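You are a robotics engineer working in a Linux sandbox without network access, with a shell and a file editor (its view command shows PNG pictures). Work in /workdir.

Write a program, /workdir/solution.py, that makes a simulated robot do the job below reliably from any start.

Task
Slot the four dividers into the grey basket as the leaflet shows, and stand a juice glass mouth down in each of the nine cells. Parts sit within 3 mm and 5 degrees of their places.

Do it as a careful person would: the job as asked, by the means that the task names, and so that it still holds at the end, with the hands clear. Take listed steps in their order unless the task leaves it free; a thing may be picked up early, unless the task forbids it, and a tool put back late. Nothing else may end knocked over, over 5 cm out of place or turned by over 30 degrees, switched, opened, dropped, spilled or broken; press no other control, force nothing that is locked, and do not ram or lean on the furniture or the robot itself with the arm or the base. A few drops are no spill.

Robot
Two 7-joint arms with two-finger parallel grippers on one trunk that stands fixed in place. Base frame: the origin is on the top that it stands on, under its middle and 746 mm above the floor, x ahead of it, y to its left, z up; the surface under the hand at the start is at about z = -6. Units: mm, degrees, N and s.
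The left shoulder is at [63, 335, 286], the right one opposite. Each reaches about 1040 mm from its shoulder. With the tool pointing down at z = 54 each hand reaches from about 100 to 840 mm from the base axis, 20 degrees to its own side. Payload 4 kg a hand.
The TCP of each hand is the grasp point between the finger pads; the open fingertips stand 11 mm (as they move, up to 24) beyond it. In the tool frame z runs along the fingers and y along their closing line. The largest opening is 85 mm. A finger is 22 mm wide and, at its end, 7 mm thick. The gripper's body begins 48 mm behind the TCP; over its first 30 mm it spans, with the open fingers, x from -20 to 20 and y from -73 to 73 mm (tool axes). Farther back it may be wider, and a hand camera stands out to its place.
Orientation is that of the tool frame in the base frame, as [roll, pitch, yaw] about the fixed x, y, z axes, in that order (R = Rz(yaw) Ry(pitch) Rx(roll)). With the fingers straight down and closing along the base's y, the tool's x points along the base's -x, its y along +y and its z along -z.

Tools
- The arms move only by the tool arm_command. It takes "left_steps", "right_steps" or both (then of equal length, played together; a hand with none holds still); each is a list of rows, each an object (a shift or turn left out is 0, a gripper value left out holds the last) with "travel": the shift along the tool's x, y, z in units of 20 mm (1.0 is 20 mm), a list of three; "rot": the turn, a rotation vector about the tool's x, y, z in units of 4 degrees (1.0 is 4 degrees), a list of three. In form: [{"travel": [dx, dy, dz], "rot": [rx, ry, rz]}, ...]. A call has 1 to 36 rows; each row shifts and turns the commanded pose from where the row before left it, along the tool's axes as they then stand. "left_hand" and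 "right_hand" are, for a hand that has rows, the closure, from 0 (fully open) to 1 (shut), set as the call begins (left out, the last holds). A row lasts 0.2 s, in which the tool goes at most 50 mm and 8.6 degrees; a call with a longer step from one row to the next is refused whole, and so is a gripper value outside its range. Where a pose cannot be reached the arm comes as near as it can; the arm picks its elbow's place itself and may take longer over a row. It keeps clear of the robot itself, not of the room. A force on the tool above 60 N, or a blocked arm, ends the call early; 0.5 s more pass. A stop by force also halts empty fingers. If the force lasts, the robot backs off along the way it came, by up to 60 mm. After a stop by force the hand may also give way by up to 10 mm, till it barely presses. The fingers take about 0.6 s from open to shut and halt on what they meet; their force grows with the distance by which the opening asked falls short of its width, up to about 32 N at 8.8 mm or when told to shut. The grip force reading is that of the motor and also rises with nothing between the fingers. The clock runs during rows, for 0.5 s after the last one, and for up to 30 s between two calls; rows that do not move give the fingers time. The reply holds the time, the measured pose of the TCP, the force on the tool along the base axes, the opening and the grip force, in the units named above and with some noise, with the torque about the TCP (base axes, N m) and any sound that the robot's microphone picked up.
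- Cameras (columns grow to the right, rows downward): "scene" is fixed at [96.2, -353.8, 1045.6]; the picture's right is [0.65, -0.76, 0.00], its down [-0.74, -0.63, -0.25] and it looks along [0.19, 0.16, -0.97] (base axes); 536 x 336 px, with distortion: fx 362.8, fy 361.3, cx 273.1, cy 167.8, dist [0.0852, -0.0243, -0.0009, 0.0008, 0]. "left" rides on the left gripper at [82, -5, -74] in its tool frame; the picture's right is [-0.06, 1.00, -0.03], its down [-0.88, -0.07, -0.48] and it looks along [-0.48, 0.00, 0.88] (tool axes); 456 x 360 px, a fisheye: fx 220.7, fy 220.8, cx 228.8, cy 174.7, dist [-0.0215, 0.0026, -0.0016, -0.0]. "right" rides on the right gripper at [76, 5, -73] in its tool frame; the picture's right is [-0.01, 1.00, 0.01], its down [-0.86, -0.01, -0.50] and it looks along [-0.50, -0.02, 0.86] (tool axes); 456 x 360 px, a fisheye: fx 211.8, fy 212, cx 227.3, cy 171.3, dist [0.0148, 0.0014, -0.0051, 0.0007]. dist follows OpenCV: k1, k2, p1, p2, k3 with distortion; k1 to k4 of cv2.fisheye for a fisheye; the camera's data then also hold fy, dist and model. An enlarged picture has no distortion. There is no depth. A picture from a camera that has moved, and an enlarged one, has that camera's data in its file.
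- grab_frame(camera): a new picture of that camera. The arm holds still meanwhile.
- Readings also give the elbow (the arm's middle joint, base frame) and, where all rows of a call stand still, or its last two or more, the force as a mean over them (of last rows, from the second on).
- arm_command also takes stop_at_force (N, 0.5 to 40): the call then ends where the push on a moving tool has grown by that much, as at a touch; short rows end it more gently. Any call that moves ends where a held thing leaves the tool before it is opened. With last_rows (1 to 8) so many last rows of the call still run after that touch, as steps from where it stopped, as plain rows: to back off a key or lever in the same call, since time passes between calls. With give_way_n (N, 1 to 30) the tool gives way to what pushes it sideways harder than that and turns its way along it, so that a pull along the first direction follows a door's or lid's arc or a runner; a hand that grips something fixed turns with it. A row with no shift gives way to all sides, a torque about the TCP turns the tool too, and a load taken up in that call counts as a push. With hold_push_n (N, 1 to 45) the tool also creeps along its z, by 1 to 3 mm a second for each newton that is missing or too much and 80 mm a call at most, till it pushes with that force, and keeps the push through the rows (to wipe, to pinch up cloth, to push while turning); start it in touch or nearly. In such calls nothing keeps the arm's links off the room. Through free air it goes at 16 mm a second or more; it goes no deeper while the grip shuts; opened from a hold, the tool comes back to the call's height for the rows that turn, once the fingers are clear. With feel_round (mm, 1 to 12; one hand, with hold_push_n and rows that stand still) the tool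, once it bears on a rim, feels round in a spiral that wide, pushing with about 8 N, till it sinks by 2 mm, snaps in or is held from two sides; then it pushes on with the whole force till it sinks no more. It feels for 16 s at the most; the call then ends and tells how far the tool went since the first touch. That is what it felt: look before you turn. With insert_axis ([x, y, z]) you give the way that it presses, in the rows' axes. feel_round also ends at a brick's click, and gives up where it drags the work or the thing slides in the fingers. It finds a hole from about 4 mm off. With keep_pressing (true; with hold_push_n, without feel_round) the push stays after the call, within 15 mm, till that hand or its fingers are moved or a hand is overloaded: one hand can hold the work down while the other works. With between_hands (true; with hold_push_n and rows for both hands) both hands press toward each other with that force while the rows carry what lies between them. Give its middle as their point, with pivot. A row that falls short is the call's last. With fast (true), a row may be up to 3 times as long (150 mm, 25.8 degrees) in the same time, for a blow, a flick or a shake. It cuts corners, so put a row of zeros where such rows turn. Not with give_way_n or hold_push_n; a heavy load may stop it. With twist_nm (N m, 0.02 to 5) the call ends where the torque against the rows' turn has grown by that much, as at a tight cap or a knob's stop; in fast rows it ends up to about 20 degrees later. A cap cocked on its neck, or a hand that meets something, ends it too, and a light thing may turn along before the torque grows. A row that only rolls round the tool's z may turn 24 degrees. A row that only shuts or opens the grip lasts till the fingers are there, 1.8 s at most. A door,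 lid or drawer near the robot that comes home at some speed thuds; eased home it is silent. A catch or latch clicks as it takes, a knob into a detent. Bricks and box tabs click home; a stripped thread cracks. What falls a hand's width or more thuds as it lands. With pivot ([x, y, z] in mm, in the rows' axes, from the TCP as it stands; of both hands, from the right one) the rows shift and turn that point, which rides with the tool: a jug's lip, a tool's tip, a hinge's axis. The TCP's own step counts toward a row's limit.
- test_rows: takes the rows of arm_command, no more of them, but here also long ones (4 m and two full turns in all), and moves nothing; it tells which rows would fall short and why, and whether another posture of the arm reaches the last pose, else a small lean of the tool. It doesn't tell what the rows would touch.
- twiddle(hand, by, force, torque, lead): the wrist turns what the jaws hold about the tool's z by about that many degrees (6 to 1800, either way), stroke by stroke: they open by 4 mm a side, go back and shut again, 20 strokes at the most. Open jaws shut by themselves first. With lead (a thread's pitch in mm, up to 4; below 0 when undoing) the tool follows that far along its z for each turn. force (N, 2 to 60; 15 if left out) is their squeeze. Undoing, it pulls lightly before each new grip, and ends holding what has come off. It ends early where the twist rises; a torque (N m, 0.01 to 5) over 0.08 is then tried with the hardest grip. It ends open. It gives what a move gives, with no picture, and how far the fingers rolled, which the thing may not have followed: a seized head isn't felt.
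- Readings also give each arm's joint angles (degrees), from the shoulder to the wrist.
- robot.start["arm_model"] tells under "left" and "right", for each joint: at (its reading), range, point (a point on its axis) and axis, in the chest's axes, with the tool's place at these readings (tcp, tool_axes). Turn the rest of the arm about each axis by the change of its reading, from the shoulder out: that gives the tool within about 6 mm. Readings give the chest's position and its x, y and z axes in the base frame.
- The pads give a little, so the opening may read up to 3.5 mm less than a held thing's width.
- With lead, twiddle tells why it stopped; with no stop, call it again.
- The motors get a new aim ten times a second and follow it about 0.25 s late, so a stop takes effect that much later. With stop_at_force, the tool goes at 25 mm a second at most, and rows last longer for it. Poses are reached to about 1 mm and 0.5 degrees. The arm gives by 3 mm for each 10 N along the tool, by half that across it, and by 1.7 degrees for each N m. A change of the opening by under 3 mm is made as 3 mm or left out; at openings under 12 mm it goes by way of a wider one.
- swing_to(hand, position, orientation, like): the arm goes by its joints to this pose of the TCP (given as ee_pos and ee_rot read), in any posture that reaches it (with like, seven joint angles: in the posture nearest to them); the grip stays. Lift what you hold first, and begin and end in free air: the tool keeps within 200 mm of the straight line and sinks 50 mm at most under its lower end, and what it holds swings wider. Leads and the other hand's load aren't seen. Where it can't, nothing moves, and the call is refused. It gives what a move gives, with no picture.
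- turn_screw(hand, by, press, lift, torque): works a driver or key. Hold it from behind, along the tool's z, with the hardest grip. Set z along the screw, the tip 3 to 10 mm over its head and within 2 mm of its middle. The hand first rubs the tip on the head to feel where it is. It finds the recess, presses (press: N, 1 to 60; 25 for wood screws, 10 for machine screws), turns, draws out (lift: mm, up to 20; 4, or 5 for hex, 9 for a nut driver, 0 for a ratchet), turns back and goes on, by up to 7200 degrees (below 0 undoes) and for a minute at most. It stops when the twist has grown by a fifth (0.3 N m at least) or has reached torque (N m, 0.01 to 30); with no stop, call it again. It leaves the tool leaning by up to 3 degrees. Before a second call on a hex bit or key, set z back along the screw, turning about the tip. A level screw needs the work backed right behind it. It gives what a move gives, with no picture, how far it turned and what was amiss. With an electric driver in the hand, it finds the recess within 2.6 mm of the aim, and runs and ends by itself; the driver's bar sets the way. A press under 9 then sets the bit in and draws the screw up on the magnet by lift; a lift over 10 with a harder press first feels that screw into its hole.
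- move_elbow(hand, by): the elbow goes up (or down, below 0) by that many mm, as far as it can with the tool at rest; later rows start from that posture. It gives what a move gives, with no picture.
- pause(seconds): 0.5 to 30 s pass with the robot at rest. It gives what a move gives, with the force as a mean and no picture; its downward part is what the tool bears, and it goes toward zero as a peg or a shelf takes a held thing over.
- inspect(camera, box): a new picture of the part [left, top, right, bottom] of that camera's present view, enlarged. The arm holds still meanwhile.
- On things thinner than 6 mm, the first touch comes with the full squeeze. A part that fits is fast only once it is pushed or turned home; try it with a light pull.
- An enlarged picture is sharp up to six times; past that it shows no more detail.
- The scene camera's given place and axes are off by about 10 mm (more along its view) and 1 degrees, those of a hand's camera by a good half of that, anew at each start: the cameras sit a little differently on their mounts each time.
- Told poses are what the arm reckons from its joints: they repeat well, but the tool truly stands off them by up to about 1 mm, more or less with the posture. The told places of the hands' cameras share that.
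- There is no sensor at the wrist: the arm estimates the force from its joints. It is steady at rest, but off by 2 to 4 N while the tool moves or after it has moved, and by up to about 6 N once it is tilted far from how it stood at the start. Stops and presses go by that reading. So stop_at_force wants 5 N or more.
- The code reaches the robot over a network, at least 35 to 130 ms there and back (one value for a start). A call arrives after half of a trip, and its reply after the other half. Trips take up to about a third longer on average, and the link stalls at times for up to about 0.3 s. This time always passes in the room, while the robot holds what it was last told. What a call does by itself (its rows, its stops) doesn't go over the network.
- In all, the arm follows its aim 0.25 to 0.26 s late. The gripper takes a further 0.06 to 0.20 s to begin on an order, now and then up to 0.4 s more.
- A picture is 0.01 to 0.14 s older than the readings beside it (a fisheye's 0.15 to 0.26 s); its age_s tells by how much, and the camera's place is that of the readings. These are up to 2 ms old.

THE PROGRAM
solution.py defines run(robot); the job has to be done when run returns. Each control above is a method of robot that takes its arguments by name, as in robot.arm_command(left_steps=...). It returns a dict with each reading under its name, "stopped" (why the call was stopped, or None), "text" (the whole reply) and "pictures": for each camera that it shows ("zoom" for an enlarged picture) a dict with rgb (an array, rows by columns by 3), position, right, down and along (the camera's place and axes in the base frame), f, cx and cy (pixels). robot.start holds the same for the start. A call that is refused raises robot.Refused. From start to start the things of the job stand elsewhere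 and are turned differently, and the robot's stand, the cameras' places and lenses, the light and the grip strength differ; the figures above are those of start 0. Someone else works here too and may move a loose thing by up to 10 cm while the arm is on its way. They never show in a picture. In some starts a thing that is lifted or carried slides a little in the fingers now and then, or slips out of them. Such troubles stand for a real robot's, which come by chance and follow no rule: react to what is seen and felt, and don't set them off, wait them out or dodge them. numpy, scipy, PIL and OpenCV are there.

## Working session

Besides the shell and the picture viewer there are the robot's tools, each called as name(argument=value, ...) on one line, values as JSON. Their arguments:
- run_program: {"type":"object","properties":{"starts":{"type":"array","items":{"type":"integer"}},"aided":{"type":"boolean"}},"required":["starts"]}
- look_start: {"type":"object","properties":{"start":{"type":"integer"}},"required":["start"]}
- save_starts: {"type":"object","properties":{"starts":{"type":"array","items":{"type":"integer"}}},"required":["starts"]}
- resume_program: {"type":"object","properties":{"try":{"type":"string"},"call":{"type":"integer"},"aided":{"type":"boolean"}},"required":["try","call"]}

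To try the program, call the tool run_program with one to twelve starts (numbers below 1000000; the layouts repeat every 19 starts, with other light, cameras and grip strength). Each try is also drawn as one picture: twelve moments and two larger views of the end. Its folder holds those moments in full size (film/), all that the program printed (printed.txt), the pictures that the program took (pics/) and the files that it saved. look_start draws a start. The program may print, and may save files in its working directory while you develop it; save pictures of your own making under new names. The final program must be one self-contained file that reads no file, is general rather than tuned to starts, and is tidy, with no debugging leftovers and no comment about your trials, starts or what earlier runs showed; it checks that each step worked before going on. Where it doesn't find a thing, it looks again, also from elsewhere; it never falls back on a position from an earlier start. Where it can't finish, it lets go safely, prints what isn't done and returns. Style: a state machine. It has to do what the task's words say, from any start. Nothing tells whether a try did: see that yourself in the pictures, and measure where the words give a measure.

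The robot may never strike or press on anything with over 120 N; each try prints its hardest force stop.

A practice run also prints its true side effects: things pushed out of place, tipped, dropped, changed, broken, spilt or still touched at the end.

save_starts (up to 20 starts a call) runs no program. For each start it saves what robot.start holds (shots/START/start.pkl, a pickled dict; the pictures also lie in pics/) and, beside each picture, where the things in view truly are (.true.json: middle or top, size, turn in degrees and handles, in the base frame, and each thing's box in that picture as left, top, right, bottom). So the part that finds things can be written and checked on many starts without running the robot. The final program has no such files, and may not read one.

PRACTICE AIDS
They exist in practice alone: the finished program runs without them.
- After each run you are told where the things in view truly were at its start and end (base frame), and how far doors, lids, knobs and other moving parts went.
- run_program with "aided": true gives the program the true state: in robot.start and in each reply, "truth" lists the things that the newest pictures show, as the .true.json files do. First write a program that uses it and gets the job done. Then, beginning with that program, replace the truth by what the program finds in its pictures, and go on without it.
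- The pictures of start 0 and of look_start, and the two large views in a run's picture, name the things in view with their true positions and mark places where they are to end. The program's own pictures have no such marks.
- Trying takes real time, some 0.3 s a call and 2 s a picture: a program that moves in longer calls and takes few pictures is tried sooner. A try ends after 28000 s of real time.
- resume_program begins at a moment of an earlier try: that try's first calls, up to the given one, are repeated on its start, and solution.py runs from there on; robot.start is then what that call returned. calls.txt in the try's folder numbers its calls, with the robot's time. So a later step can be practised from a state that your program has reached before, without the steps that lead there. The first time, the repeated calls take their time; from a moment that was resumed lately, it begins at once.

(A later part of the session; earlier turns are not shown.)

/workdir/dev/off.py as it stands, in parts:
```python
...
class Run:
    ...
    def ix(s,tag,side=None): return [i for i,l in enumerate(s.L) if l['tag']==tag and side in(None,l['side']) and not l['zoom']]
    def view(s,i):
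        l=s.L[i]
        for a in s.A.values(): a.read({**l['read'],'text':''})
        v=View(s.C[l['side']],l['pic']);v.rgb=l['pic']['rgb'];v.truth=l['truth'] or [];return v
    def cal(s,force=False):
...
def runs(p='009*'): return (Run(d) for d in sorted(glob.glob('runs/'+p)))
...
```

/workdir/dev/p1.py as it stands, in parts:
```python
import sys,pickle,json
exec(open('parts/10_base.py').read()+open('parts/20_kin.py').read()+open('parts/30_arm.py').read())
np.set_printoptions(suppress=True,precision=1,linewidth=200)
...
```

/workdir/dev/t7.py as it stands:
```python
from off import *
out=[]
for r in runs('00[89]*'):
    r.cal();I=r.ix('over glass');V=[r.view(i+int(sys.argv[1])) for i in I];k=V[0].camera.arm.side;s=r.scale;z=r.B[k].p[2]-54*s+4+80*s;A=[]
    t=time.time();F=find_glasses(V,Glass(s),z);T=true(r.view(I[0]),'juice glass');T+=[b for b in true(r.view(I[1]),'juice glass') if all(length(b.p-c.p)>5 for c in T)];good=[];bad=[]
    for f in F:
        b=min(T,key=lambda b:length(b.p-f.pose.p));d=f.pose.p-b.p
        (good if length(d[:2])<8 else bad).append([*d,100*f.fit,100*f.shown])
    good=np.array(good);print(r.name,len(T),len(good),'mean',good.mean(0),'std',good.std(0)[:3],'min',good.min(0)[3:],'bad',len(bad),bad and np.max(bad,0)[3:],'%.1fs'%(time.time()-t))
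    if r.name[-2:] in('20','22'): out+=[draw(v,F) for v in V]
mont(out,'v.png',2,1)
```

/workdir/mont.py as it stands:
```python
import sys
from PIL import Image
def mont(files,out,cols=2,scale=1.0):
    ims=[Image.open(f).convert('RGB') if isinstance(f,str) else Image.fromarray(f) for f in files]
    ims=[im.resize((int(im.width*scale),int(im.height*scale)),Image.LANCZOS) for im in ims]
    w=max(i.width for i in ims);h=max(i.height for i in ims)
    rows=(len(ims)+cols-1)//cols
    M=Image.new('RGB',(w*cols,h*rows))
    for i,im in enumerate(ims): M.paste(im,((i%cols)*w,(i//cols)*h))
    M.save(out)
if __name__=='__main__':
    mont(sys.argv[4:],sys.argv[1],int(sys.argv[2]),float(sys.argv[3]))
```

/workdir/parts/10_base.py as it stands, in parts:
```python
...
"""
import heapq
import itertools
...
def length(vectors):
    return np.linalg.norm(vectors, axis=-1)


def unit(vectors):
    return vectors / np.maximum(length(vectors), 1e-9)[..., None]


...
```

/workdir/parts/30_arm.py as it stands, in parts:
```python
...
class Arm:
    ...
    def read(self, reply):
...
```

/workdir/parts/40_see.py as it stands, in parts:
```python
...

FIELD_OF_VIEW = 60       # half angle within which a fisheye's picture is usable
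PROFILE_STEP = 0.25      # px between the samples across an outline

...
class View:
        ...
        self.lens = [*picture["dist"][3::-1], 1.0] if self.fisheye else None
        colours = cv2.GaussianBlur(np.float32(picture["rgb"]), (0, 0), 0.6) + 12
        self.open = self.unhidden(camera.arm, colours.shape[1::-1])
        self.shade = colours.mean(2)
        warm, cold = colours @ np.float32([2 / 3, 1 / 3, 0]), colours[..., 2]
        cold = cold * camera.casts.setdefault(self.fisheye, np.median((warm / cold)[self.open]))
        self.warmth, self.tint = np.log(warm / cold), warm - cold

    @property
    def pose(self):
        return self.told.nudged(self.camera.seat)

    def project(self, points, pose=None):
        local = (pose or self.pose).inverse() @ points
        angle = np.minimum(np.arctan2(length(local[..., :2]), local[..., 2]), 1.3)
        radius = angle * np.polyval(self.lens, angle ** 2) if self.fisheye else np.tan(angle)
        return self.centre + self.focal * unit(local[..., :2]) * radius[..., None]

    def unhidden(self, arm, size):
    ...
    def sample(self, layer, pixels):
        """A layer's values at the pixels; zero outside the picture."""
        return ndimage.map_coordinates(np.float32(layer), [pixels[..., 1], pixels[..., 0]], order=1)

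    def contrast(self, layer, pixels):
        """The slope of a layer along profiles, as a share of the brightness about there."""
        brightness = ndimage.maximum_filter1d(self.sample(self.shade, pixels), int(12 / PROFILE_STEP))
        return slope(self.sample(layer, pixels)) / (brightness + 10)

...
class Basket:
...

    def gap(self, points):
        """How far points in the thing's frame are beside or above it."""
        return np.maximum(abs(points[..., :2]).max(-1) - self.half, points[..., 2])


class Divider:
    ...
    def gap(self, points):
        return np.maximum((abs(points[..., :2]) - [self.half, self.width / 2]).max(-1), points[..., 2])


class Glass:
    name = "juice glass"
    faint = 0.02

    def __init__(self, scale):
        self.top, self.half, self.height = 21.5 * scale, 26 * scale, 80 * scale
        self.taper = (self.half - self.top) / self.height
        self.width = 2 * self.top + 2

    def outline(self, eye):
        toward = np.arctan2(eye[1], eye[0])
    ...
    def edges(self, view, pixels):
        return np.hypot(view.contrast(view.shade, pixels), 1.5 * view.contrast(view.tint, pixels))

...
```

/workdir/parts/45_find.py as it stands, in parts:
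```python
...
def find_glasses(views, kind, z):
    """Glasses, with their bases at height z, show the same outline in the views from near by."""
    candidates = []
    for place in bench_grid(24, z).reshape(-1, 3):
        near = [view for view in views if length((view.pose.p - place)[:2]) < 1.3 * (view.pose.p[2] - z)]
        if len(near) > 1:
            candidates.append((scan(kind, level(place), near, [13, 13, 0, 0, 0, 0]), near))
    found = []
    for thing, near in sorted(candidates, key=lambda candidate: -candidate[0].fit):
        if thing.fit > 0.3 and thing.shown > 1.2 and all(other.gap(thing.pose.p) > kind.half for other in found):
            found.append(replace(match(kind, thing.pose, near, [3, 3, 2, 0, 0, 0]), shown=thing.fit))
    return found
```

View /workdir/v.png

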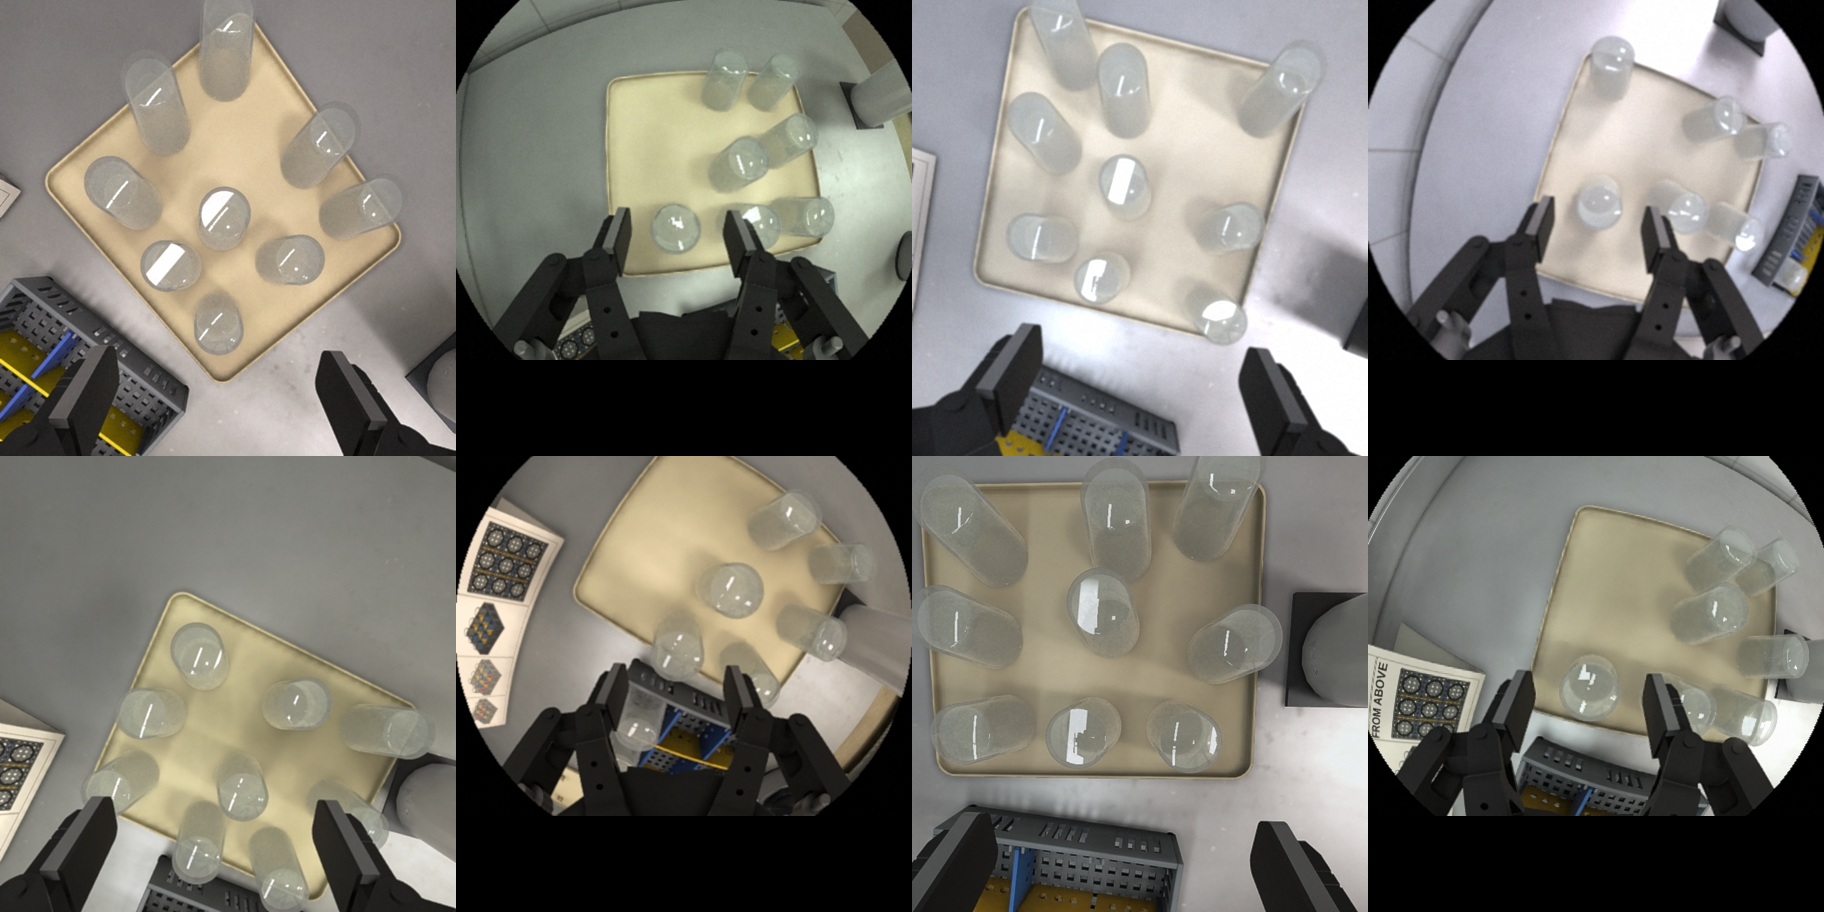

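```bash
cd /workdir && python3 - <<'E'
s=open('parts/40_see.py').read()
a=s.index('''        return np.hypot(view.contrast(view.shade''');b=s.index('''    def gap(self, points):
        return np.maximum(length(points[..., :2]) - self.top''')
s=s[:a]+'''        return np.hypot(view.contrast(view.shade, pixels), view.contrast(view.tint, pixels))

    def likeness(self, view, pixels, px_per_mm):
        """Glass is faint, so what counts is that an edge runs the right way."""
        x, y = unit(pixels[:, -1:] - pixels[:, :1]).transpose(2, 0, 1)
        edges = self.edges(view, pixels)
        crest = edges / (ndimage.maximum_filter1d(edges, int(5 / PROFILE_STEP)) + 1e-6)
        return crest * (view.sample(view.grain[0], pixels) * (x * x - y * y) + view.sample(view.grain[1], pixels) * 2 * x * y)

'''+s[b:]
s=s.replace('''    @property
    def pose(self):
        return self.told''','''    @functools.cached_property
    def grain(self):
        """Per pixel, the cosine and sine of twice the direction across edges, damped where there is only noise."""
        dy, dx = np.gradient([self.shade, self.tint], axis=(1, 2))
        xx, yy, xy = (cv2.GaussianBlur(a.sum(0), (0, 0), 0.9) for a in (dx * dx, dy * dy, dx * dy))
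        return np.array([xx - yy, 2 * xy]) / (xx + yy + NF * np.percentile((xx + yy)[self.open], 30) + 0.1)

    @property
    def pose(self):
        return self.told''').replace("class Glass:\n    name = \"juice glass\"\n    faint = 0.02","class Glass:\n    name = \"juice glass\"\n    faint = 0.01").replace("FIELD_OF_VIEW = 60 ","NF=2\nFIELD_OF_VIEW = 60 ")
open('parts/40_see.py','w').write(s)
s=open('parts/10_base.py').read().replace("import heapq","import functools\nimport heapq");open('parts/10_base.py','w').write(s)
s=open('parts/45_find.py').read().replace("thing.fit > 0.3","thing.fit > 0.15");open('parts/45_find.py','w').write(s)
s=open('dev/t7.py').read().replace("r.cal();I=r.ix('over glass');","r.cal();I=r.ix('over glass')\n    if len(I)<2: continue\n    ").replace("in('20','22')","in('22',)");open('dev/t7.py','w').write(s)
E
python3 dev/t7.py 0 > /tmp/a & python3 dev/t7.py 1; wait; cat /tmp/a
```

```text
008_start0 9 8 mean [ 0.8  0.3 -3.9 81.1 44.1] std [0.4 0.4 0.5] min [75.  31.1] bad 1 [23.5 16.5] 4.4s
008_start17 9 8 mean [ 0.5 -1.1 -7.4 78.4 36.5] std [0.3 0.4 0.7] min [67.6 33.6] bad 3 [40.2 17.2] 4.4s
009_start20 9 9 mean [ 0.2 -0.8 -2.4 69.  50. ] std [0.9 1.7 2.8] min [61.2 36.7] bad 0 [] 5.1s
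009_start21 9 8 mean [ 0.9 -0.2 -2.7 77.3 56.9] std [0.7 0.3 0.6] min [65.9 41.4] bad 6 [22.1 25.4] 4.9s
009_start22 9 9 mean [-0.4  0.5 -5.3 65.6 40.5] std [1.6 0.9 1.4] min [54. 30.] bad 3 [31.1 20.5] 5.4s
009_start23 9 9 mean [-0.6  0.5 -2.  82.3 53.2] std [0.5 0.7 0.6] min [75.8 35.1] bad 7 [44.3 28.8] 5.3s
009_start27 9 9 mean [-1.1  1.9 -3.4 72.2 44.4] std [0.8 0.8 0.8] min [65.9 38.2] bad 3 [36.7 18.3] 4.8s
009_start28 9 8 mean [-0.7  0.2 -3.8 74.6 41.3] std [0.5 0.6 0.8] min [68.3 32.6] bad 6 [39.8 23.2] 5.6s
009_start36 9 8 mean [-0.1 -0.4 -2.6 69.8 39.9] std [0.4 0.3 0.5] min [60.8 32.5] bad 3 [51.3 27.8] 5.3s
008_start0 9 8 mean [ 0.1  0.4 -4.1 75.4 47. ] std [0.3 0.4 0.5] min [58.3 32.9] bad 3 [43.2 18.3] 3.8s
008_start17 9 9 mean [ 0.  -0.8 -7.5 67.5 37.6] std [1.4 0.7 0.9] min [55.8 32.4] bad 5 [39.  26.8] 3.9s
009_start20 9 9 mean [ 0.2 -0.3 -2.7 64.4 50.7] std [0.9 1.  2.9] min [52.5 36.7] bad 5 [35.6 23.1] 4.3s
009_start21 9 8 mean [ 0.2 -0.5 -2.3 65.5 52.6] std [0.7 0.5 0.8] min [56.5 40.7] bad 6 [49.6 28.6] 4.0s
009_start22 9 9 mean [-0.4  0.8 -4.8 58.8 36.7] std [2.  2.  2.2] min [50. 28.] bad 10 [56.1 26.2] 4.5s
009_start23 9 9 mean [ 0.4  0.4 -1.4 75.3 53.7] std [0.5 0.7 1. ] min [61.5 39.6] bad 7 [47.7 27.4] 4.1s
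009_start27 9 9 mean [-0.8  1.7 -4.1 65.1 43.4] std [1.3 1.8 1.5] min [49.4 38.1] bad 7 [43.1 20.6] 4.0s
009_start28 9 8 mean [-0.6  0.3 -3.3 59.3 39.4] std [1.4 1.1 1.1] min [45.8 32.4] bad 8 [51.5 29. ] 4.1s
009_start36 9 8 mean [-0.   0.2 -2.5 67.4 38.8] std [0.4 0.2 0.7] min [55.3 28.3] bad 4 [47.7 20.8] 3.2s
```

```bash
cd /workdir && grep -h -A1 '!! MOVED\|TROUBLE' runs/00[6-9]*/printed.txt | cut -c1-170 | grep -v '^--' | head -30; cat > dev/t8.py <<'E'
from off import *
for r in runs('00[89]*'):
    seen=[]
    for i,l in enumerate(r.L):
        for t in l['truth'] or []:
            c=np.array(t['centre'])
            if t['name']=='juice glass' and t['foot_top_z'][0]<6:
                b=[x for x in l['truth'] if x['name']=='glass basket']
                if b: B=np.array(b[0]['centre'])
                if length(c-B)>130 and all(length(c-s)>6 for s in seen):
                    if len(seen)>=9: print(r.name,i,l['tag'],'prev',r.L[i-1]['tag'],c,'hand',l['read'][l['side']+'_ee_pos'],'nn',min([length(c-x['centre']) for x in l['truth'] if x is not t]).round())
                    seen.append(c)
E
python3 dev/t8.py; grep -h 'INHAND held divider' runs/00[89]*/trace.txt | awk '{print $(NF-2)}' | sort | uniq -c
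```

```text
!! MOVED juice glass [382.0, 74.0, 37.0] [447.0, 26.0, 37.0] 167.0 168.0 call 222
Traceback (most recent call last):
!! TROUBLE juice glass stopped in row 5 (left hand): the held thing left the tool; the commanded pose is now the measured o call 110 [427.8 271.9 195.4]
{'name': 'juice glass', 'centre': [427.0, 273.0, 42.0], 'size': [55.0, 55.0, 84.0], 'yaw': -2.0, 'tilt': 180, 'foot_top_z': [0.0, 84.0]}
!! MOVED juice glass [507.0, -265.0, 41.0] [469.0, -267.0, 41.0] 40.0 39.0 call 169
BAD juice glass [ -0.6  -2.7 -40.2] 180 call 215
!! TROUBLE cross divider the left arm finds no safe way to [312.  20.  49.] call 168 [265.  266.4 189. ]
   from [265.0, 271.0, 21.0] to [([266.0, 269.0, 22.0], 1)]
!! TROUBLE long divider stopped in row 5 (left hand): the held thing left the tool; the comman call 94 [292.9 276.9 189.2]
   from [294.0, 281.0, 25.0] to [([294.0, 278.0, 25.0], 0)]
!! TROUBLE juice glass stopped in row 4 (right hand): the held thing left the tool; the comma call 212 [ 388.4 -339.1  179. ]
   from [388.0, -340.0, 42.0] to [([389.0, -340.0, 42.0], 180)]
!! MOVED juice glass [423.0, 114.0, 42.0] [410.0, 148.0, 42.0] 153.0 152.0 call 183
008_start0 52 hover glass prev placed glass [447.  26.  37.] hand [382.0, 76.3, 135.8] nn 81.0
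009_start20 33 hover glass prev overzoom glass [ 469. -267.   41.] hand [506.3, -264.3, 138.2] nn 77.0
009_start28 68 placed glass prev held glass [ 236. -395.   25.] hand [252.3, -124.5, 204.2] nn 57.0
009_start36 36 hover glass prev placed glass [410. 148.  42.] hand [421.8, 114.1, 138.6] nn 61.0
     32 0
      2 1
```

```bash
cd /workdir && cat runs/009_start28/printed.txt | cut -c1-150 | head; ls runs/009_start28; python3 - <<'E'
import sys;sys.path+=['dev']
from off import *
r=Run('runs/009_start28')
for i in range(56,70):
    l=r.L[i];print(i,l['n'],l['tag'],l['side'],l['read'][l['side']+'_ee_pos'],[(t['centre'],t['tilt']) for t in l['truth'] or [] if t['name']=='juice glass' and t['centre'][1]<-200])
E
```

```text
HIGH divider 40 call 114 F [ 2.1 -0.5 -0.8] T [ -61.7 -395.7  210. ]
HIGH divider 29 call 116 F [-0.2 -1.9 -3.5] T [-179.  -172.2 -140. ]
HIGH divider 34 call 118 F [ 0.6  0.3 -2. ] T [-261.1 -284.3  350. ]
HIGH divider 30 call 120 F [ 1.5 -0.8 -3.3] T [ -18.8 -370.1  100. ]
BAD long divider [4.6 5.6 1. ] 16 call 125
HIGH divider 57 call 140 F [-0.4 -0.3 -4.8] T [-458.5   47.     4.8]
HIGH divider 57 call 142 F [-1.3 -1.4 -3.3] T [-346.9  136.     8.1]
HIGH divider 57 call 144 F [ 0.1  1.9 -2.1] T [-413.7 -120.4   96.1]
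HIGH divider 58 call 146 F [-0.8  0.2 -2.9] T [-19.  102.6  -4. ]
BAD cross divider [ 0.4 -1.4 18. ] 12 call 151
cal.pkl
calls.txt
film
film.png
log.pkl
pics
printed.txt
solution.py
trace.txt
56 316 placed glass right [326.3, -45.9, 181.3] [([278.0, -236.0, 42.0], 180), ([213.0, -238.0, 42.0], 180), ([177.0, -310.0, 42.0], 180), ([190.0, -421.0, 42.0], 180)]
57 320 hover glass right [277.7, -235.5, 139.5] [([278.0, -236.0, 42.0], 180), ([213.0, -238.0, 42.0], 180), ([177.0, -310.0, 42.0], 180), ([190.0, -421.0, 42.0], 180)]
58 324 gripped glass right [278.2, -234.9, 79.9] [([278.0, -236.0, 42.0], 180), ([213.0, -238.0, 42.0], 180), ([177.0, -310.0, 42.0], 180), ([190.0, -421.0, 42.0], 180)]
59 329 held glass right [317.3, -112.6, 155.2] [([213.0, -238.0, 42.0], 180), ([177.0, -310.0, 42.0], 180), ([190.0, -421.0, 42.0], 180)]
60 334 placed glass right [317.3, -111.5, 151.8] [([213.0, -238.0, 42.0], 180), ([177.0, -310.0, 42.0], 180), ([190.0, -421.0, 42.0], 180)]
61 341 hover glass left [212.9, -237.9, 136.4] [([213.0, -238.0, 42.0], 180), ([177.0, -310.0, 42.0], 180), ([190.0, -421.0, 42.0], 180)]
62 345 gripped glass left [213.0, -237.5, 76.9] [([213.0, -237.0, 42.0], 180), ([177.0, -310.0, 42.0], 180), ([190.0, -421.0, 42.0], 180)]
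63 351 held glass left [262.0, 27.7, 153.0] [([177.0, -310.0, 42.0], 180), ([190.0, -421.0, 42.0], 180)]
64 364 placed glass left [253.0, 21.8, 196.6] [([177.0, -310.0, 42.0], 180), ([190.0, -421.0, 42.0], 180)]
65 388 hover glass left [177.1, -309.4, 137.1] [([177.0, -310.0, 42.0], 180), ([190.0, -421.0, 42.0], 180)]
66 392 gripped glass left [177.6, -309.7, 76.5] [([177.0, -310.0, 42.0], 180), ([190.0, -421.0, 42.0], 180)]
67 398 held glass left [252.3, -128.0, 152.7] [([190.0, -421.0, 42.0], 180)]
68 411 placed glass left [252.3, -124.5, 204.2] [([236.0, -395.0, 25.0], 87), ([189.0, -422.0, 42.0], 180)]
69 416 final left [363.2, -62.0, 208.8] [([236.0, -395.0, 25.0], 87), ([189.0, -422.0, 42.0], 180)]
```

```bash
cd /workdir && awk '$1>=393 && $1<=411' runs/009_start28/trace.txt | cut -c1-200 | head -24; tail -5 runs/009_start28/printed.txt | cut -c1-150
```

```text
393 arm_command left t 722.4 [ 176.6 -310.   102. ] [-179.8    0.1   15.1] F [ 0.7  0.5 -1.1] w 45.9
394 arm_command left t 724.0 [ 177.1 -309.6  211.3] [-179.7    0.    15.1] F [ 0.6  0.5 -0.9] w 45.9
395 swing_to right t 724.8 [ 246.6 -387.2  234.7] [179.9   0.  -45.3] F [-0.7 -2.4  1.2] w 57.5 dq 1.0 [ 30 -15  37 131  10  62 -45] [ -30 -390  692]
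396 swing_to left t 727.5 [ 252.2 -127.6  211.8] [-179.9    0.     0.3] F [ 0.5 -0.8 -0.8] w 45.9 dq 1.0 [ 66  30  -1  84   1  66 -68] [149 140 650]
397 arm_command left t 729.3 [ 252.3 -128.   152.7] [-179.9    0.     0.2] F [0.8 0.1 0.5] w 45.9
398 grab_frame left pic 67 held glass
399 arm_command left t 730.1 [ 252.6 -128.   148.5] [-179.9    0.     0.2] F [ 1.1  0.2 -0.7] w 45.9
400 arm_command left t 732.1 [ 251.5 -128.4  134. ] [179.9   0.    0.2] F [-0.8  0.   0.7] w 45.9 stopped in row 7 (left hand): the force on the tool changed by as much as was asked; the commanded pos
401 arm_command left t 732.8 [ 252.3 -128.7  140.1] [180.    0.    0.2] F [ 0.4  1.8 -1.2] w 45.9
402 arm_command left t 734.3 [ 251.8 -130.1  133.7] [179.9   0.    0.2] F [-0.3  1.2  1.3] w 45.9 stopped in row 4 (left hand): the force on the tool changed by as much as was asked; the commanded pos
403 arm_command left t 735.0 [ 251.9 -126.   140.1] [180.   -0.1   0.2] F [-0.2  0.  -0.4] w 45.9
404 arm_command left t 736.5 [ 251.7 -127.2  134.3] [179.9   0.    0.2] F [-0.7  0.8  0.1] w 45.9 stopped in row 4 (left hand): the force on the tool changed by as much as was asked; the commanded pos
405 arm_command left t 737.4 [ 252.2 -130.7  140.5] [180.   -0.1   0.2] F [ 1.   0.9 -0.5] w 45.9
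406 arm_command left t 739.0 [ 251.6 -132.2  133. ] [179.9   0.1   0.2] F [-0.5 -0.8  1.4] w 45.9 stopped in row 5 (left hand): the force on the tool changed by as much as was asked; the commanded pos
407 arm_command left t 739.7 [ 252.3 -124.   140.1] [180.   -0.1   0.2] F [ 0.5  0.1 -0.9] w 45.9
408 arm_command left t 741.2 [ 251.3 -125.7  134.5] [179.9   0.    0.2] F [-0.9  0.4  0.5] w 45.9 stopped in row 5 (left hand): the force on the tool changed by as much as was asked; the commanded pos
409 arm_command left t 742.6 [ 251.9 -124.6  134.5] [179.9   0.    0.2] F [ 1.  -0.3  0.2] w 58.1
410 arm_command left t 744.8 [ 252.3 -124.5  204.2] [179.9   0.    0.2] F [-0.4  0.8 -0.7] w 58.1
411 grab_frame left pic 68 placed glass
HIGH glass 55 call 400 F [-0.8  0.  -0.7] T [ 20. -90.  30.]
HIGH glass 55 call 402 F [-0.3 -1.2 -1.3] T [-270. -110.  -10.]
HIGH glass 55 call 404 F [-0.7 -0.8 -0.1] T [-180.  110.  130.]
HIGH glass 54 call 406 F [-0.5  0.8 -1.4] T [ 160. -120.   60.]
BAD juice glass [ 68.8  -0.2 -41.1] 180 call 411
```

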